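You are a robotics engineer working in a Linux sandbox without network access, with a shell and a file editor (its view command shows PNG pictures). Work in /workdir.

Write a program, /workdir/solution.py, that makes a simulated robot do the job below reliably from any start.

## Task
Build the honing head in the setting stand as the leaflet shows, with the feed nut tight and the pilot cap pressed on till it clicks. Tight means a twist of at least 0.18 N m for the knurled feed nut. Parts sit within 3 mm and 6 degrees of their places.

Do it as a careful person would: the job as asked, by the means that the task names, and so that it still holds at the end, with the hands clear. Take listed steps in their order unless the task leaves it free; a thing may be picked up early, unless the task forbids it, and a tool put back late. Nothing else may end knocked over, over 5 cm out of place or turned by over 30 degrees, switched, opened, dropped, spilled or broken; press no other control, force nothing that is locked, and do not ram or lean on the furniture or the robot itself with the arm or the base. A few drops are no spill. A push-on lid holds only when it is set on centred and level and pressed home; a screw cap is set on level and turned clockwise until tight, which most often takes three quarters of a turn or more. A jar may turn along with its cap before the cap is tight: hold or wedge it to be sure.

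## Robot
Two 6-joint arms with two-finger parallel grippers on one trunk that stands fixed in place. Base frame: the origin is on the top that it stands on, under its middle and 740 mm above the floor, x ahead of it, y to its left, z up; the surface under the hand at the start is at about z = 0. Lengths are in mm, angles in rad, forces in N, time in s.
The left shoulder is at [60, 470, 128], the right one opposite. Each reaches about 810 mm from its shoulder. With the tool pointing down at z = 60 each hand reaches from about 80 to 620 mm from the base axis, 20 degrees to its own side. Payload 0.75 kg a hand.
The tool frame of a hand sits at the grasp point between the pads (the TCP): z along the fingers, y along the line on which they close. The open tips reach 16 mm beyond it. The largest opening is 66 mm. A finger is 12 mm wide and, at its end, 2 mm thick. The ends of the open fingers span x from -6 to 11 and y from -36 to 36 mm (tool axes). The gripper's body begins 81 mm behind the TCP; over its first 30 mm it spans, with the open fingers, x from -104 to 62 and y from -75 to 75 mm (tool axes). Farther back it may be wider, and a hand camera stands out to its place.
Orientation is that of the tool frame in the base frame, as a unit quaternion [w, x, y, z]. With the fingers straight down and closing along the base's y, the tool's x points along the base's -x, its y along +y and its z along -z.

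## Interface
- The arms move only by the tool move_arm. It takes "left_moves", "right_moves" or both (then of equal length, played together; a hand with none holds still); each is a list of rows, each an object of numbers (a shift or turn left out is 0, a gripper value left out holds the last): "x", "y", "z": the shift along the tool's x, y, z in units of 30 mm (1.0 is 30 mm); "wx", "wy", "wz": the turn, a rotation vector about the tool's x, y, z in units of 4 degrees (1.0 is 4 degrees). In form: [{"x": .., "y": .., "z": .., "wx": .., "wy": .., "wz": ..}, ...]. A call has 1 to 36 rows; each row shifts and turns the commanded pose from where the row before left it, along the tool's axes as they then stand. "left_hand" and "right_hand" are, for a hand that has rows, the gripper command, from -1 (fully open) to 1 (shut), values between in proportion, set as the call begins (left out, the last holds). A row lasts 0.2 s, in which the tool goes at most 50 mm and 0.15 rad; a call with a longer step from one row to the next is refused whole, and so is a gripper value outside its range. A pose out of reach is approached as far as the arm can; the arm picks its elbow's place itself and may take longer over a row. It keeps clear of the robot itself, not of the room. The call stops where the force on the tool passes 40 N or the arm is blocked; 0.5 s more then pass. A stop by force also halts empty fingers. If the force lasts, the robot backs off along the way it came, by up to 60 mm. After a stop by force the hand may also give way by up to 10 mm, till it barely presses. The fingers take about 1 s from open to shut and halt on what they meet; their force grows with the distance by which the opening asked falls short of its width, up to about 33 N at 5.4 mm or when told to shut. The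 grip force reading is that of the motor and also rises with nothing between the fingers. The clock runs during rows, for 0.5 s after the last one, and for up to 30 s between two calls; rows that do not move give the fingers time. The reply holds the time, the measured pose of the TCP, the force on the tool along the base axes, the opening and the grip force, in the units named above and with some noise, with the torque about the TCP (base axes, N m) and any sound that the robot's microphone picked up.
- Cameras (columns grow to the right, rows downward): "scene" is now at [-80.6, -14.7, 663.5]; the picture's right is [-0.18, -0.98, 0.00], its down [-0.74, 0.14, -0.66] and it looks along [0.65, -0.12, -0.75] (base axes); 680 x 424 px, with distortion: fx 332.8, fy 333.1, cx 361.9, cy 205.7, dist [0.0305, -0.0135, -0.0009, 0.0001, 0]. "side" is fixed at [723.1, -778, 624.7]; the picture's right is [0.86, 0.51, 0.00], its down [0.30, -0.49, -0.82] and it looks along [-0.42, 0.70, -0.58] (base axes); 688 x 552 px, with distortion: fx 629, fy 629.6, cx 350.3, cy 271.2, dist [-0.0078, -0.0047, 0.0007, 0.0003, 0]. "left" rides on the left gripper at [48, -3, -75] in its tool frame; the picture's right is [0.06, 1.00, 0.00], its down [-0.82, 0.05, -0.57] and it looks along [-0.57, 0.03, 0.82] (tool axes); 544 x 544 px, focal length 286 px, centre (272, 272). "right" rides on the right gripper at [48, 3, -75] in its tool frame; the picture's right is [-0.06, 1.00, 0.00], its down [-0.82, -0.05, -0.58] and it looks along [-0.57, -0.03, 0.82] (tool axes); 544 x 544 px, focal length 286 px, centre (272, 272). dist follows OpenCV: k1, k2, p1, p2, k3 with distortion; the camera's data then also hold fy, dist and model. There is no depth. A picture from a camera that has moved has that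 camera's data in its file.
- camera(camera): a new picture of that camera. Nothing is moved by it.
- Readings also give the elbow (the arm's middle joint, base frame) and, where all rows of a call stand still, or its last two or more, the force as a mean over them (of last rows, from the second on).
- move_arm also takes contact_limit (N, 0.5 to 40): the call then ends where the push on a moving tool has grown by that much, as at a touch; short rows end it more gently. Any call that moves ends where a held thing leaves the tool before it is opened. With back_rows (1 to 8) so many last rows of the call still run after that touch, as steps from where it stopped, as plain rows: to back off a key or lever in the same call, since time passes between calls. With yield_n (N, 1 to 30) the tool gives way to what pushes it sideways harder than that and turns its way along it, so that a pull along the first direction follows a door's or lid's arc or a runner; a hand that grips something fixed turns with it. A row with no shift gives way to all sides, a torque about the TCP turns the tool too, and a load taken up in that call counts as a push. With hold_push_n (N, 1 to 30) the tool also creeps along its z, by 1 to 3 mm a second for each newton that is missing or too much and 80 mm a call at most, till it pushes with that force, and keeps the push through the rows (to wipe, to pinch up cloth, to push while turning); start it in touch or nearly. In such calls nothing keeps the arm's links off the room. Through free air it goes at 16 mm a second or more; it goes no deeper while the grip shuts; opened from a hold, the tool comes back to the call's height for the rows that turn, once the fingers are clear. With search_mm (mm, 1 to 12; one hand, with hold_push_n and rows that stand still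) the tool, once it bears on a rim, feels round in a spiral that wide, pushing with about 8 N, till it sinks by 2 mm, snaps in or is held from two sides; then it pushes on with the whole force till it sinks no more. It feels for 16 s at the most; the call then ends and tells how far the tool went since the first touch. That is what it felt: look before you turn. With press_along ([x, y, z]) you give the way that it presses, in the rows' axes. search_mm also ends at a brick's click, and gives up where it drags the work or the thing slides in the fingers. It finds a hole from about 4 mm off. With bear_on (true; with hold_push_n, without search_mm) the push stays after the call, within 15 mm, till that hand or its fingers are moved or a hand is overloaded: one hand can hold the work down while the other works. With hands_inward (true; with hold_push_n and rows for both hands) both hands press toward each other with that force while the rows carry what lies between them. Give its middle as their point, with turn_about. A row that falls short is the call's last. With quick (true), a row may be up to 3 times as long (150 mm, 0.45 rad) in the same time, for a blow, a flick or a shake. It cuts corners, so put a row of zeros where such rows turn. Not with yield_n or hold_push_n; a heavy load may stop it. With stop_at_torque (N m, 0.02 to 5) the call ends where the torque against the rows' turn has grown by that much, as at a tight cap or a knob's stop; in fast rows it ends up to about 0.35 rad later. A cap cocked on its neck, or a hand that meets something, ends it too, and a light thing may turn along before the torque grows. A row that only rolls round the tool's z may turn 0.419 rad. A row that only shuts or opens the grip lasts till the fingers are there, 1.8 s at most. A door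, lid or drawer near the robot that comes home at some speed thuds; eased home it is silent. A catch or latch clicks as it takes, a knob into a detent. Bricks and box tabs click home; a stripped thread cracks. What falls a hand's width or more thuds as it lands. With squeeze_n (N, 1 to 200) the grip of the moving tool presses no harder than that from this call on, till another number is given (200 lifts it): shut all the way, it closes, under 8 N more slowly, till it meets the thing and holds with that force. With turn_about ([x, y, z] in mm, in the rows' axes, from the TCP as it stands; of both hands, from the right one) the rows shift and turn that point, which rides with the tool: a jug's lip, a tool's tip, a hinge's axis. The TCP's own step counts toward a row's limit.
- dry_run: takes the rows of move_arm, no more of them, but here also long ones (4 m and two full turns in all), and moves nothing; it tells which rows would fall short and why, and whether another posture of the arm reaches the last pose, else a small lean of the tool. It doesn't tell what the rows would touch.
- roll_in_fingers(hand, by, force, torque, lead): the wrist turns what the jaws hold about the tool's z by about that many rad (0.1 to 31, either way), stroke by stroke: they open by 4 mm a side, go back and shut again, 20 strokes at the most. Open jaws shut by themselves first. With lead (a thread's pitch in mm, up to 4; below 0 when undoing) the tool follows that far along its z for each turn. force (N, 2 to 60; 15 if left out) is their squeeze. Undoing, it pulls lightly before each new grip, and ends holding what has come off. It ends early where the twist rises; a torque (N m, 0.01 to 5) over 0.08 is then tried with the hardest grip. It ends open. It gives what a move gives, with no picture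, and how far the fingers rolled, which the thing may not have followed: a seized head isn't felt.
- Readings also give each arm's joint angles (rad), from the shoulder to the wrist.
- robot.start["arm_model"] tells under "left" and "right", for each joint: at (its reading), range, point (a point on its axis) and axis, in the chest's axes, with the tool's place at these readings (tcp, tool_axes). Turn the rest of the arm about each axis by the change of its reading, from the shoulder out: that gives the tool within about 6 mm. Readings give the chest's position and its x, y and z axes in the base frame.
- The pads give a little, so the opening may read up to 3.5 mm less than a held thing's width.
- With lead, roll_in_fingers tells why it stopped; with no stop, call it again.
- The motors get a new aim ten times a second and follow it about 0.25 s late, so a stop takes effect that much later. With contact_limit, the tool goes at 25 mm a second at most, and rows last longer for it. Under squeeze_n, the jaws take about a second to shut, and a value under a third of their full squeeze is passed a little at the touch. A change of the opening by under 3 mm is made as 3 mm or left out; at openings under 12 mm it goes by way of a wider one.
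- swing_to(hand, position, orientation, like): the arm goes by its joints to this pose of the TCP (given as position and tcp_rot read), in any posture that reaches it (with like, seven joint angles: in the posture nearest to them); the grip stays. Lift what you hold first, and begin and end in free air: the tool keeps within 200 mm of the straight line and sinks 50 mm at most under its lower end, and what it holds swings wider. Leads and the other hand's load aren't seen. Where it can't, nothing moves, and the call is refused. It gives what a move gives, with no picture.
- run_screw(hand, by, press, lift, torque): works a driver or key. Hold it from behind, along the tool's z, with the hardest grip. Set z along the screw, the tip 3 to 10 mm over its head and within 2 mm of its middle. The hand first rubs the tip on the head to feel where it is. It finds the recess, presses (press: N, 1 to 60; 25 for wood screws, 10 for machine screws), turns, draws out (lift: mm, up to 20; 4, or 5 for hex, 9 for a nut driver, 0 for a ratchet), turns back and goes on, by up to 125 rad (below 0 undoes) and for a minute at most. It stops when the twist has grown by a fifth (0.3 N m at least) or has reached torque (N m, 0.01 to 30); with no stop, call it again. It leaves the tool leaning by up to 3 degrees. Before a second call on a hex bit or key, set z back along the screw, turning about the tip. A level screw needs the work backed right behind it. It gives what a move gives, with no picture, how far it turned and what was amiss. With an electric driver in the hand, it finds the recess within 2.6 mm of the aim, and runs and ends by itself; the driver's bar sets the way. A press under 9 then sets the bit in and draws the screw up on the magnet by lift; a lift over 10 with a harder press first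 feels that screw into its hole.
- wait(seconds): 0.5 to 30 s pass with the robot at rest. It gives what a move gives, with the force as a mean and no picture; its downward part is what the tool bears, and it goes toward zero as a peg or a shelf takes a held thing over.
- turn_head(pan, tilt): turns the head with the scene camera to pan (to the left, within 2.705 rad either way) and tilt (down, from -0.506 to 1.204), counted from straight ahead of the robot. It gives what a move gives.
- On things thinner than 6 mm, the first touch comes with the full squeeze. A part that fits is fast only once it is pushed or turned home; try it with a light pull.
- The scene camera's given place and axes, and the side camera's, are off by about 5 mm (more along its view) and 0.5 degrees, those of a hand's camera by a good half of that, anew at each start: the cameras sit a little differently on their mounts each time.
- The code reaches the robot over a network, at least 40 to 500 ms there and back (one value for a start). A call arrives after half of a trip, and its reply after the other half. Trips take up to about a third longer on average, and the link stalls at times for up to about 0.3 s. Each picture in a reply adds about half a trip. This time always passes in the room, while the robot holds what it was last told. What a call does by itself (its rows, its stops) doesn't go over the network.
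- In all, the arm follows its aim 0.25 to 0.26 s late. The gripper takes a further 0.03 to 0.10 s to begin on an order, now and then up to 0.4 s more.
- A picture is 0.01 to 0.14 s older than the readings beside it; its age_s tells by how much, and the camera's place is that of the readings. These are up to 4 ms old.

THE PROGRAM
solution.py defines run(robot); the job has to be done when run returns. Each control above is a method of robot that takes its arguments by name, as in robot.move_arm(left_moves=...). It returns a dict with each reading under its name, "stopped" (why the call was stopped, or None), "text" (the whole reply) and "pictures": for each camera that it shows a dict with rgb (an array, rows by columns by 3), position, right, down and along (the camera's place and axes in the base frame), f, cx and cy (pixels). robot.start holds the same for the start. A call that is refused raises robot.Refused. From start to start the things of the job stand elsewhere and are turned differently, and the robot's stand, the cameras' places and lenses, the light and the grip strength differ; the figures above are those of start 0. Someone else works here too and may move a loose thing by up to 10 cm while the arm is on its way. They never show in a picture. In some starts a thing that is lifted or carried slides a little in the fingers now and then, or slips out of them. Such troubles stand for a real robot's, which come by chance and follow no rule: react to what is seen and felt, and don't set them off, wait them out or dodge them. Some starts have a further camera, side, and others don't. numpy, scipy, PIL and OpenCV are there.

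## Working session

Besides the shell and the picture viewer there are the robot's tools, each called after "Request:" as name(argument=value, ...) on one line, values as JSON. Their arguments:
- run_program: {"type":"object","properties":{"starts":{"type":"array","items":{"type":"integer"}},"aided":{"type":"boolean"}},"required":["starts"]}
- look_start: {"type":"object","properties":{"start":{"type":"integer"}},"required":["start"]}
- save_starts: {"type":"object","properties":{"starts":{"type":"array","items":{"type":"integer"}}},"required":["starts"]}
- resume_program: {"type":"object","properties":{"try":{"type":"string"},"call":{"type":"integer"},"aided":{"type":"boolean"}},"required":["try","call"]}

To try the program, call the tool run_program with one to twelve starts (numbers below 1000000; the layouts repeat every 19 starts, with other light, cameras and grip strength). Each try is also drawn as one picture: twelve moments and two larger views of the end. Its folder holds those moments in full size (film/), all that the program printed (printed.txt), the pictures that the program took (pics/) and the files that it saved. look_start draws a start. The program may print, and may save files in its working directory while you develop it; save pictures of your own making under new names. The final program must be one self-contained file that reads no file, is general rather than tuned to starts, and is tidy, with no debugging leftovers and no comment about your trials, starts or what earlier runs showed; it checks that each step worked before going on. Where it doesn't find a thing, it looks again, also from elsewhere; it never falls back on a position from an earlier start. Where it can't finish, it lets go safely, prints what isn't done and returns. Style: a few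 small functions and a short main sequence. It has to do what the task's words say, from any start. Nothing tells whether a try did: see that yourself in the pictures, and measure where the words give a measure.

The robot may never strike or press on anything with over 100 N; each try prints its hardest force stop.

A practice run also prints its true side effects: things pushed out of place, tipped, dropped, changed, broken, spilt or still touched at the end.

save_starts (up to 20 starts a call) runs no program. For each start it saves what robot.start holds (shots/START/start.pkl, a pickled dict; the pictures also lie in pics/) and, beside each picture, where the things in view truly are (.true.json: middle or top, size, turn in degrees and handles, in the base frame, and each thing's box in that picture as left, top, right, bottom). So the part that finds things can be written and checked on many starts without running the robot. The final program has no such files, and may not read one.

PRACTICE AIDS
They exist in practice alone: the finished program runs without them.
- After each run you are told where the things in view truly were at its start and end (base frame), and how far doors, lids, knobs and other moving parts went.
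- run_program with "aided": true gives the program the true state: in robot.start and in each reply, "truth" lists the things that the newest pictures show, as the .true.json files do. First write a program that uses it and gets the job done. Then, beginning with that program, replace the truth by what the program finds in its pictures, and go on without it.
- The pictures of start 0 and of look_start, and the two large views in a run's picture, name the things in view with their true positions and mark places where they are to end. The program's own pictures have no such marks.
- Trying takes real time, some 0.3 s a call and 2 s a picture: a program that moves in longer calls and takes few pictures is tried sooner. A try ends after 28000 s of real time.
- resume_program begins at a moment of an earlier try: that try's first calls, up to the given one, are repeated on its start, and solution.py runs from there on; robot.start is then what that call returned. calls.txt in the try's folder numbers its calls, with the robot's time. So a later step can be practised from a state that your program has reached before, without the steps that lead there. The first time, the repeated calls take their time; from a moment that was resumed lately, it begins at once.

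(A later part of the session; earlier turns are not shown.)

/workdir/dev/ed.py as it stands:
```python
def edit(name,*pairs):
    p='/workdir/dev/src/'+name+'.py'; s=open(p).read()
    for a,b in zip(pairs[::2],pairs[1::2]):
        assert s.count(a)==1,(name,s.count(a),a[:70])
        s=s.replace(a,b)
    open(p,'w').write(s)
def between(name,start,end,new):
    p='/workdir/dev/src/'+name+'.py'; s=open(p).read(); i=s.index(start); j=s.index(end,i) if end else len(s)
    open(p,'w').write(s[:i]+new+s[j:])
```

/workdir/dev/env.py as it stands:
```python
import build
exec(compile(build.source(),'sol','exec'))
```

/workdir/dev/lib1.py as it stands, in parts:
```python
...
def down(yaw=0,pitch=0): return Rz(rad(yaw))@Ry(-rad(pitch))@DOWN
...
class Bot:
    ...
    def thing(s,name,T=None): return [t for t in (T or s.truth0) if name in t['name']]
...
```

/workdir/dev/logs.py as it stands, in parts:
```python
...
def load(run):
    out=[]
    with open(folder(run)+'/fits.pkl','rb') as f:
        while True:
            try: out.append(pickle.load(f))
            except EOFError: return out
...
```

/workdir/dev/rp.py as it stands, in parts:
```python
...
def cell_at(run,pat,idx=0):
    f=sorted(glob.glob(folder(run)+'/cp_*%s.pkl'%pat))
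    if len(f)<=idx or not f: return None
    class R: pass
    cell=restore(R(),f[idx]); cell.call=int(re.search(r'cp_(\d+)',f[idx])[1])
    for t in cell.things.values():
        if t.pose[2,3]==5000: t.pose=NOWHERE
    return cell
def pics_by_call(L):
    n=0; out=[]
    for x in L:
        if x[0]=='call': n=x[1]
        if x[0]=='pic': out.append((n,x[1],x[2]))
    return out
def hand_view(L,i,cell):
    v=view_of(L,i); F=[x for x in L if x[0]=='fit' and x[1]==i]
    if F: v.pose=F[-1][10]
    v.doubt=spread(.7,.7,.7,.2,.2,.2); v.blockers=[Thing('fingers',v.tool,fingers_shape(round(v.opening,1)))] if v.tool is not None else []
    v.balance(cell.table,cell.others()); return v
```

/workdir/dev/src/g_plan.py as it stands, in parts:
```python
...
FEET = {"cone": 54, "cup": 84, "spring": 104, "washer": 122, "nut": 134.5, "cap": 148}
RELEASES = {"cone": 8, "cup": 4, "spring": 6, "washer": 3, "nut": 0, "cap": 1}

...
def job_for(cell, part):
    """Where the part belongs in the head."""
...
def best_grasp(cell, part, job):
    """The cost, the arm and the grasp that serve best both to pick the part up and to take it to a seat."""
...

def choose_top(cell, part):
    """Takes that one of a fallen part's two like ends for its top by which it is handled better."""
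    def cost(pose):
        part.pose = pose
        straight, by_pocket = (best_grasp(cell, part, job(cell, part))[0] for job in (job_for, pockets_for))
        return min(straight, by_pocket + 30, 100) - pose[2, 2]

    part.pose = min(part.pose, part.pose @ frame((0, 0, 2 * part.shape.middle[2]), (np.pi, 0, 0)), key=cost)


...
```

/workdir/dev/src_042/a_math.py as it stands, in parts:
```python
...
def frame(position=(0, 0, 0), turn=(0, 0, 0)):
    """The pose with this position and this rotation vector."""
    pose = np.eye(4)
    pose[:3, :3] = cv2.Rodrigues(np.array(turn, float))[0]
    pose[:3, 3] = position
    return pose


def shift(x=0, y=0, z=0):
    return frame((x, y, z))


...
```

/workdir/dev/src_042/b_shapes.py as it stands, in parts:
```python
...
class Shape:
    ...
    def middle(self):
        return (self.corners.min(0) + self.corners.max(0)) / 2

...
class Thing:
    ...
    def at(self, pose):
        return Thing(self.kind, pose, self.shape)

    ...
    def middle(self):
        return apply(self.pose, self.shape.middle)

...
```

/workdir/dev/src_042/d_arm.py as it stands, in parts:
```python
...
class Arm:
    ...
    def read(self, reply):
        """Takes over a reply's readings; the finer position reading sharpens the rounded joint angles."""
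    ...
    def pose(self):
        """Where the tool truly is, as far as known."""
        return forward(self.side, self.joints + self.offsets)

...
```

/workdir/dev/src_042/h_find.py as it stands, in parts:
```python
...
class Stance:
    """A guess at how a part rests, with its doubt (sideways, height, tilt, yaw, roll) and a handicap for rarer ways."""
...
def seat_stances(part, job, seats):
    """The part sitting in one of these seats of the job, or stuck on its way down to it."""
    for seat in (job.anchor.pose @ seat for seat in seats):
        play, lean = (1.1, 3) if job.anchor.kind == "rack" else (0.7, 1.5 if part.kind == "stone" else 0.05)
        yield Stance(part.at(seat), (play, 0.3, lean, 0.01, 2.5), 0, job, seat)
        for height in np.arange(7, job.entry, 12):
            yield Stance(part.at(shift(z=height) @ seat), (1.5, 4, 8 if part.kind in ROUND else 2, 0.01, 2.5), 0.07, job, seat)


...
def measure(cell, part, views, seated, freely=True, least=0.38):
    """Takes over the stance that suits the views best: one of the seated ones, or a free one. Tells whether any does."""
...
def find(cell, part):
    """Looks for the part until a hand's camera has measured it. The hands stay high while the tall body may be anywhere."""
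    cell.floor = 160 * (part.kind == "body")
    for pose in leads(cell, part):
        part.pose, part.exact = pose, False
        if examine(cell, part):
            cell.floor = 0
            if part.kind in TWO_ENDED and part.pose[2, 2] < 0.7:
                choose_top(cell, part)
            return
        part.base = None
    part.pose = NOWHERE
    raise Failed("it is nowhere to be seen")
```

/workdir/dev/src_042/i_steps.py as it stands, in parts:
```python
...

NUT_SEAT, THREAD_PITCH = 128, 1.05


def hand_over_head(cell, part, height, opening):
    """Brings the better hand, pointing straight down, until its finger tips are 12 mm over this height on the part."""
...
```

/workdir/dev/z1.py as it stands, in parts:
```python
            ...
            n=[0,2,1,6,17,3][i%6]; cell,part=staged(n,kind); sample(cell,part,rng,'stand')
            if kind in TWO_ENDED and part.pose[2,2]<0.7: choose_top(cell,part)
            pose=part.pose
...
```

Request:
run_program(starts=[100,101,102,103,104,105,106,107,108,109,110,111], aided=true)

```text
start 100: the program ran to its end; ended at 760 s after 518 calls; force stops 0; side effects: none; picture: runs/042_start100/film.png
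truly, at the start (base frame, mm): head body middle [307.0, -78.0, 78.0], turned -124.0 degrees; honing stone middle [190.0, 265.0, 37.0], turned -180.0 degrees; honing stone middle [190.0, 215.0, 37.0], turned -180.0 degrees; honing stone middle [190.0, 165.0, 37.0], turned -180.0 degrees; honing stone middle [190.0, 115.0, 37.0], turned -180.0 degrees; expander cone middle [366.0, -74.0, 25.0], turned 166.0 degrees; retaining cup middle [101.0, -150.0, 8.0], turned 19.0 degrees; feed spring middle [364.0, -35.0, 9.0], turned 174.0 degrees; thrust washer middle [301.0, -290.0, 16.0], turned -90.0 degrees; knurled feed nut middle [41.0, -217.0, 7.0], turned -67.0 degrees; pilot cap middle [372.0, -196.0, 9.0], turned -164.0 degrees; leaflet middle [539.0, -82.0, 133.0], turned -95.0 degrees
truly, at the end (base frame, mm): head body middle [220.0, -50.0, 94.0], turned -93.0 degrees; honing stone middle [219.0, -68.0, 79.0], turned -93.0 degrees; honing stone middle [238.0, -51.0, 79.0], turned -3.0 degrees; honing stone middle [220.0, -32.0, 79.0], turned 87.0 degrees; honing stone middle [202.0, -49.0, 79.0], turned 177.0 degrees; expander cone middle [220.0, -50.0, 95.0], turned 178.0 degrees; retaining cup middle [220.0, -51.0, 108.0], turned -13.0 degrees; feed spring middle [220.0, -51.0, 129.0], turned -176.0 degrees; thrust washer middle [220.0, -50.0, 141.0], turned -19.0 degrees; knurled feed nut middle [220.0, -50.0, 151.0], turned -121.0 degrees; pilot cap middle [220.0, -50.0, 172.0], turned -134.0 degrees
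done

start 101: the program ran to its end; ended at 799 s after 518 calls; force stops 0; side effects: none; picture: runs/042_start101/film.png
truly, at the start (base frame, mm): head body middle [200.0, 167.0, 78.0], turned 166.0 degrees; honing stone middle [290.0, 215.0, 37.0], turned 180.0 degrees; honing stone middle [290.0, 165.0, 37.0], turned 180.0 degrees; honing stone middle [290.0, 115.0, 37.0], turned 180.0 degrees; honing stone middle [290.0, 65.0, 37.0], turned 180.0 degrees; expander cone middle [361.0, -22.0, 25.0], turned 8.0 degrees; retaining cup middle [325.0, -194.0, 8.0], turned 35.0 degrees; feed spring middle [469.0, -240.0, 9.0], turned -51.0 degrees; thrust washer middle [400.0, -400.0, 21.0], turned -90.0 degrees; knurled feed nut middle [256.0, -269.0, 7.0], turned -27.0 degrees; pilot cap middle [349.0, -487.0, 9.0], turned 98.0 degrees; leaflet middle [639.0, 19.0, 133.0], turned -96.0 degrees
truly, at the end (base frame, mm): head body middle [320.0, -100.0, 94.0], turned 177.0 degrees; honing stone middle [320.0, -118.0, 79.0], turned -93.0 degrees; honing stone middle [321.0, -82.0, 79.0], turned 87.0 degrees; honing stone middle [303.0, -99.0, 79.0], turned 177.0 degrees; honing stone middle [337.0, -101.0, 79.0], turned -2.0 degrees; expander cone middle [320.0, -100.0, 95.0], turned 5.0 degrees; retaining cup middle [320.0, -101.0, 108.0], turned -57.0 degrees; feed spring middle [319.0, -100.0, 129.0], turned -22.0 degrees; thrust washer middle [319.0, -100.0, 141.0], turned -47.0 degrees; knurled feed nut middle [320.0, -100.0, 151.0], turned -35.0 degrees; pilot cap middle [320.0, -100.0, 172.0], turned 159.0 degrees
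done

start 102: the program ran to its end; ended at 840 s after 592 calls; force stops 0; side effects: none; picture: runs/042_start102/film.png
truly, at the start (base frame, mm): head body middle [242.0, 136.0, 78.0], turned -26.0 degrees; honing stone middle [340.0, 215.0, 37.0], turned -180.0 degrees; honing stone middle [340.0, 165.0, 37.0], turned -180.0 degrees; honing stone middle [340.0, 115.0, 37.0], turned -180.0 degrees; honing stone middle [340.0, 65.0, 37.0], turned -180.0 degrees; expander cone middle [304.0, -224.0, 25.0], turned 0.0 degrees; retaining cup middle [168.0, -127.0, 8.0], turned 48.0 degrees; feed spring middle [383.0, -8.0, 9.0], turned -107.0 degrees; thrust washer middle [450.0, -400.0, 21.0], turned -90.0 degrees; knurled feed nut middle [165.0, -362.0, 7.0], turned 88.0 degrees; pilot cap middle [486.0, -132.0, 9.0], turned -171.0 degrees; leaflet middle [678.0, 21.0, 133.0], turned -92.0 degrees
truly, at the end (base frame, mm): head body middle [370.0, -100.0, 94.0], turned -3.0 degrees; honing stone middle [369.0, -117.0, 79.0], turned -93.0 degrees; honing stone middle [388.0, -101.0, 79.0], turned -3.0 degrees; honing stone middle [371.0, -82.0, 79.0], turned 87.0 degrees; honing stone middle [352.0, -99.0, 79.0], turned 177.0 degrees; expander cone middle [370.0, -100.0, 95.0], turned -3.0 degrees; retaining cup middle [370.0, -100.0, 108.0], turned 15.0 degrees; feed spring middle [370.0, -100.0, 129.0], turned -108.0 degrees; thrust washer middle [370.0, -100.0, 141.0], turned -62.0 degrees; knurled feed nut middle [370.0, -100.0, 151.0], turned 139.0 degrees; pilot cap middle [370.0, -100.0, 172.0], turned -157.0 degrees
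done

start 103: the program ran to its end; ended at 883 s after 574 calls; force stops 0; side effects: none; picture: runs/042_start103/film.png
truly, at the start (base frame, mm): head body middle [131.0, 72.0, 78.0], turned 38.0 degrees; honing stone middle [190.0, 265.0, 37.0], turned 180.0 degrees; honing stone middle [190.0, 215.0, 37.0], turned 180.0 degrees; honing stone middle [190.0, 165.0, 37.0], turned 180.0 degrees; honing stone middle [190.0, 115.0, 37.0], turned 180.0 degrees; expander cone middle [292.0, -113.0, 25.0], turned -63.0 degrees; retaining cup middle [89.0, -117.0, 8.0], turned 64.0 degrees; feed spring middle [77.0, -188.0, 9.0], turned 51.0 degrees; thrust washer middle [300.0, -350.0, 21.0], turned -90.0 degrees; knurled feed nut middle [-11.0, -86.0, 7.0], turned 140.0 degrees; pilot cap middle [381.0, -221.0, 9.0], turned 58.0 degrees; leaflet middle [537.0, 2.0, 133.0], turned -97.0 degrees
truly, at the end (base frame, mm): head body middle [220.0, -50.0, 94.0], turned -93.0 degrees; honing stone middle [219.0, -68.0, 79.0], turned -93.0 degrees; honing stone middle [237.0, -50.0, 79.0], turned -3.0 degrees; honing stone middle [203.0, -49.0, 79.0], turned 177.0 degrees; honing stone middle [221.0, -32.0, 79.0], turned 87.0 degrees; expander cone middle [220.0, -50.0, 95.0], turned -36.0 degrees; retaining cup middle [220.0, -50.0, 108.0], turned 48.0 degrees; feed spring middle [220.0, -50.0, 129.0], turned 19.0 degrees; knurled feed nut middle [220.0, -50.0, 151.0], turned -82.0 degrees; pilot cap middle [220.0, -50.0, 172.0], turned 88.0 degrees
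done

start 104: the program ran to its end; ended at 1064 s after 561 calls; force stops 0; side effects: none; picture: runs/042_start104/film.png
truly, at the start (base frame, mm): head body middle [278.0, -75.0, 78.0], turned -53.0 degrees; honing stone middle [340.0, 215.0, 37.0], turned -180.0 degrees; honing stone middle [340.0, 165.0, 37.0], turned -180.0 degrees; honing stone middle [340.0, 115.0, 37.0], turned -180.0 degrees; honing stone middle [340.0, 65.0, 37.0], turned -180.0 degrees; expander cone middle [336.0, -444.0, 25.0], turned 16.0 degrees; retaining cup middle [452.0, -70.0, 8.0], turned 14.0 degrees; feed spring middle [288.0, -148.0, 9.0], turned -79.0 degrees; thrust washer middle [450.0, -400.0, 21.0], turned -90.0 degrees; knurled feed nut middle [510.0, -255.0, 7.0], turned -22.0 degrees; pilot cap middle [280.0, -418.0, 9.0], turned 64.0 degrees; leaflet middle [666.0, -153.0, 133.0], turned -89.0 degrees
truly, at the end (base frame, mm): head body middle [370.0, -100.0, 94.0], turned -3.0 degrees; honing stone middle [369.0, -118.0, 79.0], turned -93.0 degrees; honing stone middle [387.0, -101.0, 79.0], turned -3.0 degrees; honing stone middle [371.0, -82.0, 79.0], turned 87.0 degrees; honing stone middle [352.0, -99.0, 79.0], turned 176.0 degrees; expander cone middle [370.0, -100.0, 95.0], turned 56.0 degrees; retaining cup middle [370.0, -101.0, 108.0], turned 72.0 degrees; feed spring middle [371.0, -100.0, 129.0], turned -112.0 degrees; thrust washer middle [371.0, -100.0, 141.0], turned -60.0 degrees; knurled feed nut middle [370.0, -100.0, 151.0], turned -92.0 degrees; pilot cap middle [370.0, -100.0, 172.0], turned 101.0 degrees
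done

start 105: the program ran to its end; ended at 973 s after 560 calls; force stops 0; side effects: none; picture: runs/042_start105/film.png
truly, at the start (base frame, mm): head body middle [362.0, 154.0, 78.0], turned -11.0 degrees; honing stone middle [290.0, 215.0, 37.0], turned -180.0 degrees; honing stone middle [290.0, 165.0, 37.0], turned -180.0 degrees; honing stone middle [290.0, 115.0, 37.0], turned -180.0 degrees; honing stone middle [290.0, 65.0, 37.0], turned -180.0 degrees; expander cone middle [384.0, -285.0, 31.0], turned -95.0 degrees; retaining cup middle [124.0, -44.0, 8.0], turned -30.0 degrees; feed spring middle [413.0, -192.0, 9.0], turned -51.0 degrees; thrust washer middle [403.0, -367.0, 9.0], turned -95.0 degrees; knurled feed nut middle [491.0, -415.0, 7.0], turned 175.0 degrees; pilot cap middle [195.0, -304.0, 9.0], turned -159.0 degrees; leaflet middle [648.0, 8.0, 133.0], turned -90.0 degrees
truly, at the end (base frame, mm): head body middle [320.0, -100.0, 94.0], turned -93.0 degrees; honing stone middle [319.0, -118.0, 79.0], turned -93.0 degrees; honing stone middle [321.0, -82.0, 79.0], turned 87.0 degrees; honing stone middle [302.0, -99.0, 79.0], turned 178.0 degrees; honing stone middle [337.0, -101.0, 79.0], turned -3.0 degrees; expander cone middle [320.0, -100.0, 95.0], turned -92.0 degrees; retaining cup middle [319.0, -100.0, 108.0], turned -78.0 degrees; feed spring middle [320.0, -100.0, 129.0], turned -40.0 degrees; thrust washer middle [320.0, -100.0, 141.0], turned -66.0 degrees; knurled feed nut middle [320.0, -100.0, 151.0], turned -157.0 degrees; pilot cap middle [320.0, -100.0, 172.0], turned -158.0 degrees
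setting in the cone: stopped in row 1 (right hand): the held thing left the tool; the commanded pose is now the measured one
done

start 106: the program ran to its end; ended at 867 s after 545 calls; force stops 0; side effects: none; picture: runs/042_start106/film.png
truly, at the start (base frame, mm): head body middle [76.0, -140.0, 78.0], turned 53.0 degrees; honing stone middle [190.0, 215.0, 37.0], turned 180.0 degrees; honing stone middle [190.0, 165.0, 37.0], turned 180.0 degrees; honing stone middle [190.0, 115.0, 37.0], turned 180.0 degrees; honing stone middle [190.0, 65.0, 37.0], turned 180.0 degrees; expander cone middle [188.0, -328.0, 25.0], turned 113.0 degrees; retaining cup middle [339.0, -28.0, 8.0], turned 131.0 degrees; feed spring middle [196.0, -170.0, 9.0], turned 79.0 degrees; thrust washer middle [300.0, -400.0, 21.0], turned -90.0 degrees; knurled feed nut middle [212.0, -255.0, 7.0], turned -83.0 degrees; pilot cap middle [150.0, -152.0, 9.0], turned -171.0 degrees; leaflet middle [531.0, -213.0, 133.0], turned -88.0 degrees
truly, at the end (base frame, mm): head body middle [220.0, -100.0, 94.0], turned -3.0 degrees; honing stone middle [219.0, -118.0, 79.0], turned -93.0 degrees; honing stone middle [202.0, -99.0, 79.0], turned 177.0 degrees; honing stone middle [221.0, -82.0, 79.0], turned 87.0 degrees; honing stone middle [238.0, -101.0, 79.0], turned -3.0 degrees; expander cone middle [220.0, -100.0, 95.0], turned 141.0 degrees; retaining cup middle [220.0, -101.0, 108.0], turned 112.0 degrees; feed spring middle [220.0, -100.0, 129.0], turned 59.0 degrees; thrust washer middle [220.0, -100.0, 141.0], turned -33.0 degrees; knurled feed nut middle [220.0, -100.0, 151.0], turned -109.0 degrees; pilot cap middle [220.0, -100.0, 173.0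], turned 84.0 degrees; leaflet middle [531.0, -213.0, 133.0], turned -88.0 degrees
setting in the body: stopped in row 3 (right hand): the held thing left the tool; the commanded pose is now the measured one
setting in the nut: it is not where it was seen
done

start 107: the program ran to its end; ended at 888 s after 510 calls; force stops 0; side effects: none; picture: runs/042_start107/film.png
truly, at the start (base frame, mm): head body middle [58.0, 144.0, 78.0], turned 57.0 degrees; honing stone middle [240.0, 215.0, 37.0], turned 180.0 degrees; honing stone middle [240.0, 165.0, 37.0], turned 180.0 degrees; honing stone middle [240.0, 115.0, 37.0], turned 180.0 degrees; honing stone middle [240.0, 65.0, 37.0], turned 180.0 degrees; expander cone middle [432.0, -122.0, 25.0], turned 4.0 degrees; retaining cup middle [66.0, -274.0, 8.0], turned 7.0 degrees; feed spring middle [324.0, -206.0, 9.0], turned -47.0 degrees; thrust washer middle [348.0, -345.0, 17.0], turned -85.0 degrees; knurled feed nut middle [429.0, -251.0, 7.0], turned -113.0 degrees; pilot cap middle [233.0, -255.0, 9.0], turned 16.0 degrees
truly, at the end (base frame, mm): head body middle [270.0, -100.0, 94.0], turned 87.0 degrees; honing stone middle [269.0, -118.0, 79.0], turned -93.0 degrees; honing stone middle [271.0, -83.0, 79.0], turned 87.0 degrees; honing stone middle [252.0, -99.0, 79.0], turned 177.0 degrees; honing stone middle [288.0, -101.0, 79.0], turned -3.0 degrees; expander cone middle [270.0, -100.0, 95.0], turned 18.0 degrees; retaining cup middle [270.0, -101.0, 108.0], turned -41.0 degrees; feed spring middle [270.0, -100.0, 129.0], turned -26.0 degrees; thrust washer middle [270.0, -100.0, 141.0], turned 67.0 degrees; knurled feed nut middle [270.0, -100.0, 151.0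], turned -120.0 degrees; pilot cap middle [270.0, -100.0, 172.0], turned 32.0 degrees
done

start 108: the program ran to its end; ended at 1009 s after 538 calls; force stops 0; side effects: none; picture: runs/042_start108/film.png
truly, at the start (base frame, mm): head body middle [90.0, 32.0, 78.0], turned 50.0 degrees; honing stone middle [240.0, 215.0, 37.0], turned 180.0 degrees; honing stone middle [240.0, 165.0, 37.0], turned 180.0 degrees; honing stone middle [240.0, 115.0, 37.0], turned 180.0 degrees; honing stone middle [240.0, 65.0, 37.0], turned 180.0 degrees; expander cone middle [321.0, -28.0, 25.0], turned -20.0 degrees; retaining cup middle [389.0, -103.0, 8.0], turned 30.0 degrees; feed spring middle [201.0, -43.0, 9.0], turned -160.0 degrees; thrust washer middle [351.0, -352.0, 15.0], turned -97.0 degrees; knurled feed nut middle [365.0, -177.0, 7.0], turned -178.0 degrees; pilot cap middle [259.0, -183.0, 9.0], turned 85.0 degrees; leaflet middle [597.0, -127.0, 133.0], turned -85.0 degrees
truly, at the end (base frame, mm): head body middle [270.0, -100.0, 94.0], turned 87.0 degrees; honing stone middle [269.0, -118.0, 79.0], turned -93.0 degrees; honing stone middle [271.0, -82.0, 79.0], turned 87.0 degrees; honing stone middle [252.0, -100.0, 79.0], turned 177.0 degrees; honing stone middle [288.0, -101.0, 79.0], turned -3.0 degrees; expander cone middle [270.0, -100.0, 95.0], turned -23.0 degrees; retaining cup middle [269.0, -100.0, 108.0], turned 14.0 degrees; feed spring middle [270.0, -101.0, 129.0], turned 76.0 degrees; thrust washer middle [270.0, -101.0, 141.0], turned 43.0 degrees; knurled feed nut middle [270.0, -100.0, 151.0], turned 158.0 degrees; pilot cap middle [270.0, -100.0, 172.0], turned -155.0 degrees
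setting in the cup: it is not where it was seen
done

start 109: the program crashed; ended at 1400 s after 840 calls; force stops 0; side effects: none; picture: runs/042_start109/film.png
truly, at the start (base frame, mm): head body middle [462.0, 124.0, 21.0], turned -93.0 degrees; honing stone middle [190.0, 265.0, 37.0], turned -180.0 degrees; honing stone middle [190.0, 215.0, 37.0], turned -180.0 degrees; honing stone middle [190.0, 165.0, 37.0], turned -180.0 degrees; honing stone middle [190.0, 115.0, 37.0], turned -180.0 degrees; expander cone middle [232.0, -229.0, 25.0], turned -3.0 degrees; retaining cup middle [300.0, -61.0, 8.0], turned -128.0 degrees; feed spring middle [209.0, -306.0, 9.0], turned -88.0 degrees; thrust washer middle [304.0, -255.0, 9.0], turned -85.0 degrees; knurled feed nut middle [368.0, -159.0, 7.0], turned -86.0 degrees; pilot cap middle [104.0, -309.0, 9.0], turned -147.0 degrees; leaflet middle [547.0, -129.0, 133.0], turned -88.0 degrees
truly, at the end (base frame, mm): head body middle [220.0, -50.0, 94.0], turned 177.0 degrees; honing stone middle [219.0, -67.0, 79.0], turned -93.0 degrees; honing stone middle [237.0, -51.0, 79.0], turned -3.0 degrees; honing stone middle [221.0, -32.0, 79.0], turned 87.0 degrees; honing stone middle [202.0, -49.0, 79.0], turned 177.0 degrees; expander cone middle [220.0, -49.0, 95.0], turned 165.0 degrees; retaining cup middle [220.0, -50.0, 108.0], turned -71.0 degrees; feed spring middle [221.0, -49.0, 129.0], turned -154.0 degrees; thrust washer middle [220.0, -49.0, 141.0], turned 20.0 degrees; knurled feed nut middle [220.0, -49.0, 151.0], turned 172.0 degrees; pilot cap middle [104.0, -309.0, 9.0], turned -147.0 degrees; leaflet middle [547.0, -129.0, 133.0], turned -88.0 degrees
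setting in the cone: stopped in row 3 (right hand): the held thing left the tool; the commanded pose is now the measured one
setting in the cone: it is not where it was seen
setting in the nut: stopped in row 4 (right hand): the held thing left the tool; the commanded pose is now the measured one
tightening the nut: the nut does not get tight
tightening the nut: the nut does not get tight
tightening the nut: the nut does not get tight
TIME

start 110: the program ran to its end; ended at 821 s after 580 calls; force stops 0; side effects: none; picture: runs/042_start110/film.png
truly, at the start (base frame, mm): head body middle [245.0, -125.0, 78.0], turned 54.0 degrees; honing stone middle [190.0, 265.0, 37.0], turned 180.0 degrees; honing stone middle [190.0, 215.0, 37.0], turned 180.0 degrees; honing stone middle [190.0, 165.0, 37.0], turned 180.0 degrees; honing stone middle [190.0, 115.0, 37.0], turned 180.0 degrees; expander cone middle [152.0, -78.0, 25.0], turned -40.0 degrees; retaining cup middle [525.0, -250.0, 8.0], turned 140.0 degrees; feed spring middle [178.0, -363.0, 9.0], turned 124.0 degrees; thrust washer middle [295.0, -328.0, 9.0], turned -89.0 degrees; knurled feed nut middle [427.0, -193.0, 7.0], turned -93.0 degrees; pilot cap middle [306.0, -149.0, 9.0], turned 71.0 degrees; leaflet middle [457.0, 78.0, 133.0], turned -83.0 degrees
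truly, at the end (base frame, mm): head body middle [220.0, -50.0, 94.0], turned 87.0 degrees; honing stone middle [219.0, -68.0, 79.0], turned -93.0 degrees; honing stone middle [237.0, -51.0, 79.0], turned -3.0 degrees; honing stone middle [202.0, -49.0, 79.0], turned 177.0 degrees; honing stone middle [221.0, -32.0, 79.0], turned 87.0 degrees; expander cone middle [220.0, -50.0, 95.0], turned -66.0 degrees; retaining cup middle [219.0, -50.0, 108.0], turned -164.0 degrees; feed spring middle [220.0, -51.0, 129.0], turned 16.0 degrees; thrust washer middle [220.0, -50.0, 141.0], turned -77.0 degrees; knurled feed nut middle [220.0, -50.0, 151.0], turned -69.0 degrees; pilot cap middle [220.0, -50.0, 173.0], turned 85.0 degrees
done

start 111: the program ran to its end; ended at 756 s after 517 calls; force stops 0; side effects: none; picture: runs/042_start111/film.png
truly, at the start (base frame, mm): head body middle [433.0, 20.0, 78.0], turned 67.0 degrees; honing stone middle [240.0, 265.0, 37.0], turned -180.0 degrees; honing stone middle [240.0, 215.0, 37.0], turned -180.0 degrees; honing stone middle [240.0, 165.0, 37.0], turned -180.0 degrees; honing stone middle [240.0, 115.0, 37.0], turned -180.0 degrees; expander cone middle [268.0, -346.0, 25.0], turned 142.0 degrees; retaining cup middle [243.0, -151.0, 8.0], turned 123.0 degrees; feed spring middle [178.0, -56.0, 9.0], turned 172.0 degrees; thrust washer middle [353.0, -334.0, 16.0], turned -94.0 degrees; knurled feed nut middle [207.0, -242.0, 7.0], turned 16.0 degrees; pilot cap middle [398.0, -227.0, 9.0], turned -76.0 degrees; leaflet middle [595.0, -31.0, 133.0], turned -93.0 degrees
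truly, at the end (base frame, mm): head body middle [270.0, -50.0, 94.0], turned -3.0 degrees; honing stone middle [288.0, -51.0, 79.0], turned -3.0 degrees; honing stone middle [269.0, -68.0, 79.0], turned -93.0 degrees; honing stone middle [253.0, -49.0, 79.0], turned 177.0 degrees; honing stone middle [271.0, -32.0, 79.0], turned 87.0 degrees; expander cone middle [270.0, -50.0, 95.0], turned 168.0 degrees; retaining cup middle [270.0, -50.0, 108.0], turned 150.0 degrees; feed spring middle [269.0, -50.0, 129.0], turned 94.0 degrees; thrust washer middle [270.0, -50.0, 141.0], turned -117.0 degrees; knurled feed nut middle [270.0, -50.0, 151.0], turned -8.0 degrees; pilot cap middle [270.0, -50.0, 172.0], turned -40.0 degrees
done
```

```bash
cd /workdir/dev; awk '/== setting in the nut/{f=1} f' ../runs/042_start109/log.txt | grep "roll\|^tight\|grip 0 \|TROUBLE" | grep -v "roll -\|^   roll 0.00" | sed 's/ cpu.*//; s/  */ /g' | cut -c1-80 | head -64
```

```text
 grip 0 31.00 25.50
 roll 5.20 2.58 [0.03, -0.05, 0.1] 30.80 False
 grip 0 31.00 24.90
 roll 5.20 2.59 [0.04, -0.12, 0.09] 31.00 False
 grip 0 30.80 25.00
 roll 5.20 2.58 [0.0, -0.11, 0.17] 30.80 False
 grip 0 31.20 25.00
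 roll 5.20 2.57 [-0.04, -0.11, 0.11] 31.20 False
 grip 0 30.80 24.90
 roll 5.20 2.57 [-0.09, -0.11, 0.13] 30.80 False
 grip 0 30.80 24.70
 roll 5.20 2.57 [-0.16, -0.05, 0.13] 30.80 False
 grip 0 31.00 25.00
 roll 5.20 2.57 [-0.02, 0.02, 0.11] 31.00 False
 grip 0 30.80 24.90
 roll 5.20 2.57 [0.1, -0.15, 0.09] 30.80 False
 grip 0 31.20 24.90
 roll 5.20 2.57 [0.07, -0.1, 0.1] 31.20 False
 grip 0 30.80 24.80
 roll 5.20 2.58 [-0.12, -0.08, 0.16] 30.80 False
 grip 0 31.00 24.30
 roll 5.20 2.57 [0.05, -0.09, 0.12] 31.00 False
 grip 0 31.00 25.30
 roll 5.20 2.57 [-0.01, 0.0, 0.14] 31.00 False
 grip 0 30.80 24.70
 roll 5.20 2.57 [0.09, -0.12, 0.11] 30.80 False
 grip 0 31.20 25.10
 roll 5.20 2.57 [0.07, -0.18, 0.12] 31.20 False
== TROUBLE the nut does not get tight | call 573 t 942.00
 grip 0 30.80 25.00
 roll 5.20 2.59 [-0.04, 0.02, 0.11] 30.80 False
 grip 0 30.80 25.30
 roll 5.20 2.57 [0.03, -0.09, 0.09] 30.80 False
 grip 0 31.00 25.30
 roll 5.20 2.57 [-0.09, -0.05, 0.08] 31.00 False
 grip 0 30.80 25.50
 roll 5.20 2.57 [0.07, -0.04, 0.06] 30.80 False
 grip 0 31.20 24.70
 roll 5.20 2.58 [0.09, -0.09, 0.07] 31.20 False
 grip 0 30.80 25.00
 roll 5.20 2.58 [0.15, -0.06, 0.08] 30.80 False
 grip 0 30.80 24.50
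 roll 5.20 2.58 [0.08, -0.17, 0.09] 30.80 False
 grip 0 31.00 25.10
 roll 5.20 2.59 [0.09, -0.13, 0.12] 31.00 False
 grip 0 31.00 25.30
 roll 5.20 2.58 [-0.1, 0.03, 0.09] 31.00 False
 grip 0 31.20 25.00
 roll 5.20 2.58 [0.08, -0.05, 0.09] 31.20 False
 grip 0 30.80 25.10
 roll 5.20 2.57 [0.06, -0.05, 0.11] 30.80 False
 grip 0 30.80 24.50
 roll 5.20 2.59 [0.08, -0.14, 0.06] 30.80 False
 grip 0 31.00 25.20
 roll 5.20 2.58 [0.15, -0.13, 0.11] 31.00 False
 grip 0 31.00 25.00
 roll 5.20 2.58 [0.1, -0.16, 0.15] 31.00 False
== TROUBLE the nut does not get tight | call 686 t 1136.60
 grip 0 31.20 25.40
 roll 5.20 2.58 [0.06, 0.05, 0.06] 31.20 False
 grip 0 30.80 24.60
 roll 5.20 2.58 [0.07, -0.02, 0.1] 30.80 False
 grip 0 30.80 25.50
 roll 5.20 2.58 [0.1, -0.05, 0.09] 30.80 False
```

```bash
cd /workdir/dev; awk '/== setting in the washer/{f=1} f' ../runs/042_start109/log.txt | grep -v "   fit\|glide\|travel\|sight\|hindrance" | sed 's/ cpu.*//; s/  */ /g' | cut -c1-150 | head -52; grep -n "heard" ../runs/042_start109/log.txt | cut -c1-120
```

```text
== setting in the washer | call 411 t 688.90
 stance nut free 0.00 0.77 [0.56 0.54 0.53 0.79] [ 380.13 -155.07 7. ] [0. 0. 1.] 0
measured nut 0.77 [ 380.13 -155.07 7. ] [0. 0. 1.] None
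 TRUTH nut [([368.0, -159.0, 7.0], -86.0, 0)]
grasp nut right 1.32 [-0. -0. -1.] 32 to body
 grip 46 45.50 0.10
 confirm 0.53 0.72
 TRUTH nut [([368.0, -159.0, 7.0], -86.0, 0)]
 grip 0 31.00 25.00
== nut picked | call 428 t 712.60
 TRUTH nut [([371.0, -163.0, 58.0], -84.0, 1)]
 >> 429 move_arm stopped in row 4 (right hand): the held thing left the tool; the commanded pose is now the measured one
== TROUBLE stopped in row 4 (right hand): the held thing left the tool; the commanded pose is now the measured one | call 429 t 715.10
== trouble | call 429 t 715.10
 grip 47.00 47.00 0.00
 grip 0 0.00 19.60
 grip 10.00 10.00 0.00
spotted nut 1.60 [ 409.11 -184.12 7. ]
 TRUTH nut [([398.0, -184.0, 7.0], 161.0, 180)]
 stance nut free 0.00 0.75 [0.52 0.56 0.53 0.74] [ 409.67 -179.61 7. ] [0. 0. 1.] -0
measured nut 0.75 [ 409.67 -179.61 7. ] [0. 0. 1.] None
 TRUTH nut [([398.0, -184.0, 7.0], 161.0, 180)]
grasp nut right 1.15 [-0. -0. -1.] 32 to body
 grip 46 46.00 0.10
 confirm 0.50 0.78
 TRUTH nut [([398.0, -184.0, 7.0], 161.0, 180)]
 grip 0 31.20 24.90
== nut picked | call 450 t 741.40
 TRUTH nut [([398.0, -185.0, 59.0], 161.0, 180)]
 TRUTH nut [([220.0, -51.0, 188.0], 162.0, 179)]
 lower 24.50 29.00 [1.02 1.1 ] [0.8, 3.3, 1.3]
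 lower 20.50 22.36 [-0.28 0.55] [1.2, 2.6, 1.5]
 lower 16.50 19.20 [-0.82 -0.08] [0.0, 0.7, 1.6]
 lower 12.50 11.32 [-0.73 0. ] [-0.4, 1.3, 2.1]
 lower 3.50 -6.38 [-0.16 0.88] [-0.6, -0.4, 0.3]
 grip 41.20 41.20 0.10
 stance nut seat 0.07 0.75 [0.56 0.53 0.94] [228.38 -48.9 152.54] [ 0.01 -0.01 1. ] 1
 stance nut seat 0.00 0.66 [0.4 0.38 0.92] [228.39 -49.2 157.24] [0. 0. 1.] 1
 stance nut seat 0.07 0.37 [0.2 0.19 0.82] [227.38 -51.06 168.5 ] [-0.04 -0.07 1. ] 1
measured nut 0.75 [228.38 -48.9 152.54] [ 0.01 -0.01 1. ] stand
 TRUTH nut [([220.0, -50.0, 151.0], 162.0, 180)]
== setting in the nut | call 469 t 760.90
 grip 46 46.20 0.10
 roll -2.21 -2.59 [-0.03, -0.02, -0.07] 46.20 False
 grip 0 31.00 25.50
 roll 5.20 2.58 [0.03, -0.05, 0.1] 30.80 False
 grip 46 45.80 0.10
 roll -5.20 -2.60 [-0.04, 0.01, -0.06] 45.80 False
 grip 0 31.00 24.90
 roll 5.20 2.59 [0.04, -0.12, 0.09] 31.00 False
 grip 46 46.00 0.00
 roll -5.20 -2.60 [-0.13, -0.03, -0.08] 46.00 False
```

```bash
cd /workdir/dev; grep "fit #[0-9]* nut" ../runs/042_start109/log.txt | awk '{print $2}' | uniq | tr '\n' ' '; echo; sed -n '1,200p' logs.py | tail -22 | cut -c1-240
```

```text
#72 #73 #72 #73 #72 #73 #72 #73 #72 #73 #96 #97 #98 #99 #101 #102 #103 #104 #105 #106 #107 
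    else: lo,hi=np.array(box[:2]),np.array(box[2:])
    sc=size/(hi-lo).max()
    im=(255*(np.clip(v.image[lo[1]:hi[1],lo[0]:hi[0],::-1],0,255)/255)**gamma).astype(np.uint8)
    im=cv2.resize(im,None,fx=sc,fy=sc,interpolation=cv2.INTER_CUBIC if sc>1 else cv2.INTER_AREA)
    for uu,col in zip(us*dots,[(0,255,0),(0,0,255),(255,0,255),(255,255,0)]*9):
        for p in (uu-lo+0.5)*sc-0.5: cv2.circle(im,(int(p[0]*16),int(p[1]*16)),10,col,-1,cv2.LINE_AA,4)
    cv2.putText(im,label,(3,14),0,0.5,(0,255,255),1,cv2.LINE_AA); return im
def thing_of(p,v): return Thing(p[0],p[1],fingers_shape(round(v.opening,1)) if p[0]=='fingers' else None)
if __name__=='__main__':
    # logs.py RUN size item... ; item = 12 (whole picture), 12:stone (fit crop), 12:stone- (no dots), 12@x0,y0,x1,y1
    L=load(sys.argv[1]); size=int(sys.argv[2]); ims=[]
    for a in sys.argv[3:]:
        box=None
        if '@' in a: a,box=a.split('@'); box=list(map(int,box.split(',')))
        dots=not a.endswith('-'); a=a.rstrip('-'); i,_,kind=a.partition(':'); v=view_of(L,int(i))
        F=[x for x in L if x[0]=='fit' and x[1]==int(i) and x[2][0]==kind]
        if F:
            f=F[-1]; v.pose=f[10]
            if v.tool is not None and kind!='fingers': v.blockers=[Thing('fingers',v.tool,fingers_shape(round(v.opening,1)))]
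            ims.append(overlay(v,[thing_of((kind,f[6]),v)],[thing_of(o,v) for o in f[4]],size,box,label='%s %.2f'%(a,f[8]),dots=dots))
        else: ims.append(overlay(v,[],size=size,box=box,label=a,gamma=0.8))
    sheet(ims)
```

```bash
cd /workdir/dev; python3 logs.py 42_109 250 96:nut- 97:nut- 98:nut- 99:nut- 102:nut- 103:nut- 104:nut- 107:nut- 2>&1 | tail -3
```

```text
(no output)
```

View /workdir/pics/m1.png

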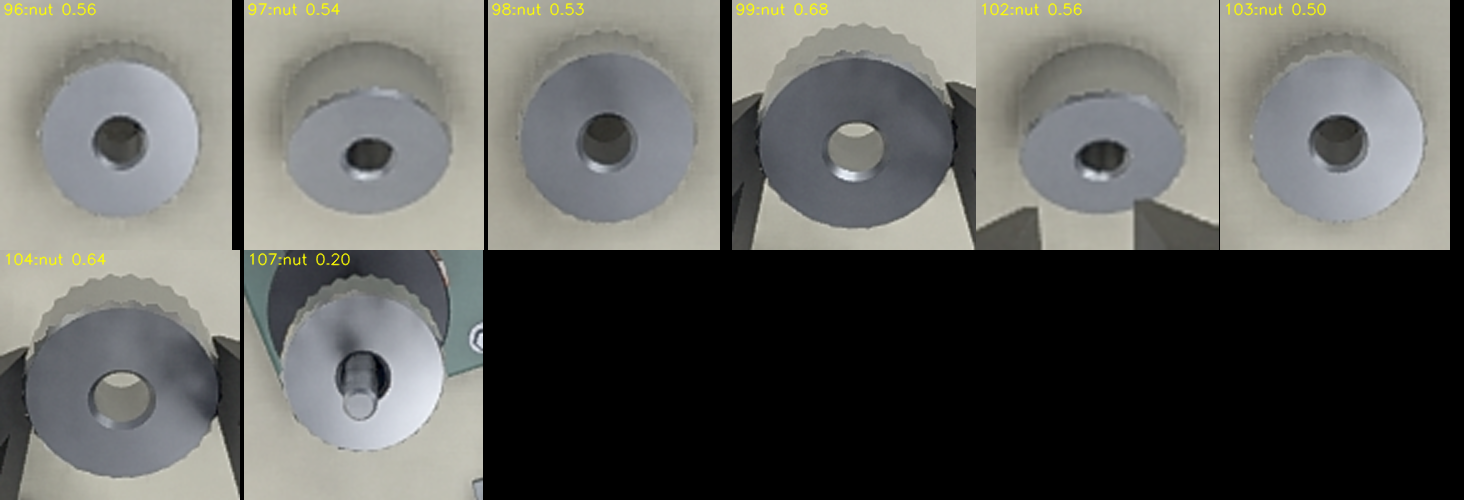

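```bash
cd /workdir/dev; python3 - <<'E'
import glob,re
out=[]
for f in sorted(glob.glob('../runs/03[4568]_*/log.txt')+glob.glob('../runs/042_*/log.txt')):
    L=open(f).read().split('\n')
    e=[i for i,l in enumerate(L) if l.startswith('== setting in the nut')]
    if not e: continue
    s=max(i for i,l in enumerate(L[:e[0]]) if l.startswith('== nut picked')); seg=L[s:e[0]]
    lo=[x.split() for x in seg if x.startswith('   lower')]; tr=[x for x in seg if 'TRUTH nut' in x]; m=[x for x in seg if x.startswith('measured nut')]
    t=re.findall(r'([\d.]+)\], \S+ (\d+)',tr[-1]); mz=re.findall(r'([\d.]+) *\]',m[-1])[0]
    out.append((float(lo[-1][2]),'%s g%s h%s F%s m%s T%s'%(f[9:20].replace('start',''),lo[-1][1][:4],lo[-1][2],lo[-1][-1][:-1],mz[:5],t and t[0])))
out.sort(); print(len(out)); print('\n'.join(o[1] for o in out[:9]+out[-3:])); print([o[1] for o in out if "'0')" not in o[1] and "'1')" not in o[1]])
import numpy as np; print(np.sort([float(re.findall(r' m([\d.]+)',o[1])[0]) for o in out])[[0,1,2,3,-2,-1]])
E
```

```text
59
42_109 g3.50 h-6.38 F0.3 m152.5 T('151.0', '180')
34_157 g-6.4 h-0.10 F14.9 m157.0 T('158.0', '0')
38_139 g-6.6 h0.01 F12.0 m156.8 T('158.0', '0')
36_174 g-1.1 h0.23 F4.3 m157.2 T('158.0', '0')
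34_155 g0.71 h0.27 F6.7 m159.7 T('158.0', '0')
36_175 g4.50 h0.44 F8.3 m156.8 T('158.0', '0')
35_160 g1.19 h0.45 F3.8 m157.1 T('158.0', '0')
34_159 g2.50 h0.47 F-0.1 m156.8 T('158.0', '0')
38_186 g2.45 h0.52 F9.1 m156.9 T('158.0', '0')
34_161 g-6.7 h1.56 F7.5 m157.8 T('158.0', '0')
35_167 g-8.6 h1.59 F13.6 m157.0 T('158.0', '0')
42_107 g-6.5 h1.62 F14.3 m156.8 T('158.0', '0')
["42_109 g3.50 h-6.38 F0.3 m152.5 T('151.0', '180')"]
[152.5 156.7 156.7 156.7 158.4 159.7]
```

```bash
cd /workdir/dev; cat rp.py | cut -c1-260; python3 - <<'E'
from ed import *
edit('h_find','''    """The part sitting in one of these seats of the job, or stuck on its way down to it."""
''','''    """The part sitting in one of these seats of the job, or stuck on its way down to it.

    A nut that has slid over its thread without being turned is taken to be upside down.
    """
''')
edit('h_find','''        for height in np.arange(7, job.entry, 12):
''','''        if part.kind == "nut":
            yield Stance(upturned(part.at(seat @ shift(z=NUT_SEAT - FEET["nut"]))), (play, 0.3, lean, 0.01, 2.5), 0.02, job, seat)
        for height in np.arange(7, job.entry, 12):
''')
edit('g_plan','''def choose_top(cell, part):
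    """Takes that one of a fallen part's two like ends for its top by which it is handled better."""
    def cost(pose):
        part.pose = pose
        straight, by_pocket = (best_grasp(cell, part, job(cell, part))[0] for job in (job_for, pockets_for))
        return min(straight, by_pocket + 30, 100) - pose[2, 2]

    part.pose = min(part.pose, part.pose @ frame((0, 0, 2 * part.shape.middle[2]), (np.pi, 0, 0)), key=cost)
''','''def upturned(part):
    return part.at(part.pose @ frame((0, 0, 2 * part.shape.middle[2]), (np.pi, 0, 0)))


def choose_top(cell, part, last):
    """Decides which of a lying part's two like ends is its top: the one by which it is handled better.

    A nut that still lies as it was laid keeps its top.
    """
    def cost(pose):
        part.pose = pose
        if part.kind == "nut" and abs(last[2, 2]) < 0.3:
            return -pose[:3, 2] @ last[:3, 2]
        straight, by_pocket = (best_grasp(cell, part, job(cell, part))[0] for job in (job_for, pockets_for))
        return min(straight, by_pocket + 30, 100) - pose[2, 2]

    part.pose = min(part.pose, upturned(part).pose, key=cost)
''')
edit('h_find','''    cell.floor = 160 * (part.kind == "body")
    for pose''','''    cell.floor, last = 160 * (part.kind == "body"), part.pose
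    for pose''')
edit('h_find','''part.pose[2, 2] < 0.7:
                choose_top(cell, part)''','''abs(part.pose[2, 2]) < 0.7:
                choose_top(cell, part, last)''')
edit('i_steps','NUT_SEAT, THREAD_PITCH = 128, 1.05\n\n\n','')
edit('g_plan','RELEASES = {','NUT_SEAT, THREAD_PITCH = 128, 1.05\nRELEASES = {')
E
sed -i 's/choose_top(cell,part)/choose_top(cell,part,np.eye(4))/' z1.py
```

```text
from logs import *
import env,os,re
from q10 import offline_cell
def cell_at(run,pat,idx=0):
    f=sorted(glob.glob(folder(run)+'/cp_*%s.pkl'%pat))
    if len(f)<=idx or not f: return None
    class R: pass
    cell=restore(R(),f[idx]); cell.call=int(re.search(r'cp_(\d+)',f[idx])[1])
    for t in cell.things.values():
        if t.pose[2,3]==5000: t.pose=NOWHERE
    return cell
def pics_by_call(L):
    n=0; out=[]
    for x in L:
        if x[0]=='call': n=x[1]
        if x[0]=='pic': out.append((n,x[1],x[2]))
    return out
def hand_view(L,i,cell):
    v=view_of(L,i); F=[x for x in L if x[0]=='fit' and x[1]==i]
    if F: v.pose=F[-1][10]
    v.doubt=spread(.7,.7,.7,.2,.2,.2); v.blockers=[Thing('fingers',v.tool,fingers_shape(round(v.opening,1)))] if v.tool is not None else []
    v.balance(cell.table,cell.others()); return v
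```

```bash
cd /workdir/dev; cat > z4.py <<'E'
from rp import *
got=[]; env.say_stances=lambda part,st: got.extend(st)
runs=[f[14:].replace('start','').lstrip('0') for f in sorted(glob.glob('/workdir/runs/03[568]_*')+glob.glob('/workdir/runs/042_*'))][int(sys.argv[1])::2]; s=''
for r in runs:
    cell=cell_at(r,'nut')
    if not cell: continue
    L=load(r); i=[i for n,i,c in pics_by_call(L) if n<=cell.call][-1]; v=hand_view(L,i,cell); p=cell.things['nut']; job=job_for(cell,p); got.clear()
    measure(cell,p,[v],list(seat_stances(p,job,job.seats[:1])),False)
    s+='%s %.2f/%.2f/%.2f(z%.0f)%s  '%(r,got[0].score,got[1].score,got[2].score,got[2].thing.middle[2],'' if p.base else ' FLIP')
print(s)
E
export OMP_NUM_THREADS=1; python3 z4.py 0 & python3 z4.py 1; wait
```

```text
35_160 1.12/0.93/1.05(z157)  35_163 0.86/0.72/0.82(z158)  35_165 0.77/0.45/0.78(z159)  35_167 0.84/0.53/0.78(z158)  35_170 0.83/0.57/0.78(z158)  35_178 0.87/0.55/0.83(z159)  36_173 0.95/0.87/0.92(z157)  36_175 0.90/0.75/0.86(z158)  36_177 0.83/0.52/0.79(z158)  36_180 0.86/0.53/0.84(z158)  36_182 0.84/0.52/0.82(z158)  36_188 0.84/0.76/0.80(z158)  38_140 1.09/0.88/1.02(z157)  38_142 0.83/0.54/0.78(z159)  38_144 0.92/0.65/0.86(z157)  38_183 0.85/0.79/0.80(z158)  38_186 0.85/0.60/0.78(z158)  38_189 0.92/0.56/0.86(z158)  42_101 0.82/0.54/0.76(z159)  42_103 0.86/0.70/0.86(z161) FLIP  42_105 0.80/0.46/0.79(z159)  42_107 0.89/0.79/0.83(z158)  42_109 0.64/0.74/0.75(z152)  42_111 0.79/0.53/0.78(z158)  
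35_156 0.90/0.80/0.87(z158)  35_162 0.80/0.50/0.72(z159)  35_164 0.87/0.60/0.83(z159)  35_166 0.83/0.68/0.78(z159)  35_168 0.82/0.62/0.76(z159)  35_171 0.84/0.52/0.83(z158)  36_172 0.85/0.57/0.81(z158)  36_174 0.84/0.66/0.84(z160) FLIP  36_176 0.85/0.69/0.80(z158)  36_179 1.01/0.74/0.93(z157)  36_181 0.83/0.53/0.81(z159)  36_185 0.98/0.83/0.94(z158)  38_139 0.86/0.57/0.82(z159)  38_141 1.05/0.77/0.98(z158)  38_143 0.88/0.61/0.84(z159)  38_145 0.86/0.63/0.80(z159)  38_184 0.82/0.49/0.82(z159)  38_187 0.89/0.75/0.83(z158)  42_100 0.85/0.53/0.80(z158)  42_102 0.87/0.62/0.86(z160)  42_104 0.87/0.54/0.85(z158)  42_106 0.89/0.61/0.85(z158)  42_108 0.86/0.74/0.79(z158)  42_110 0.86/0.55/0.80(z158)  
```

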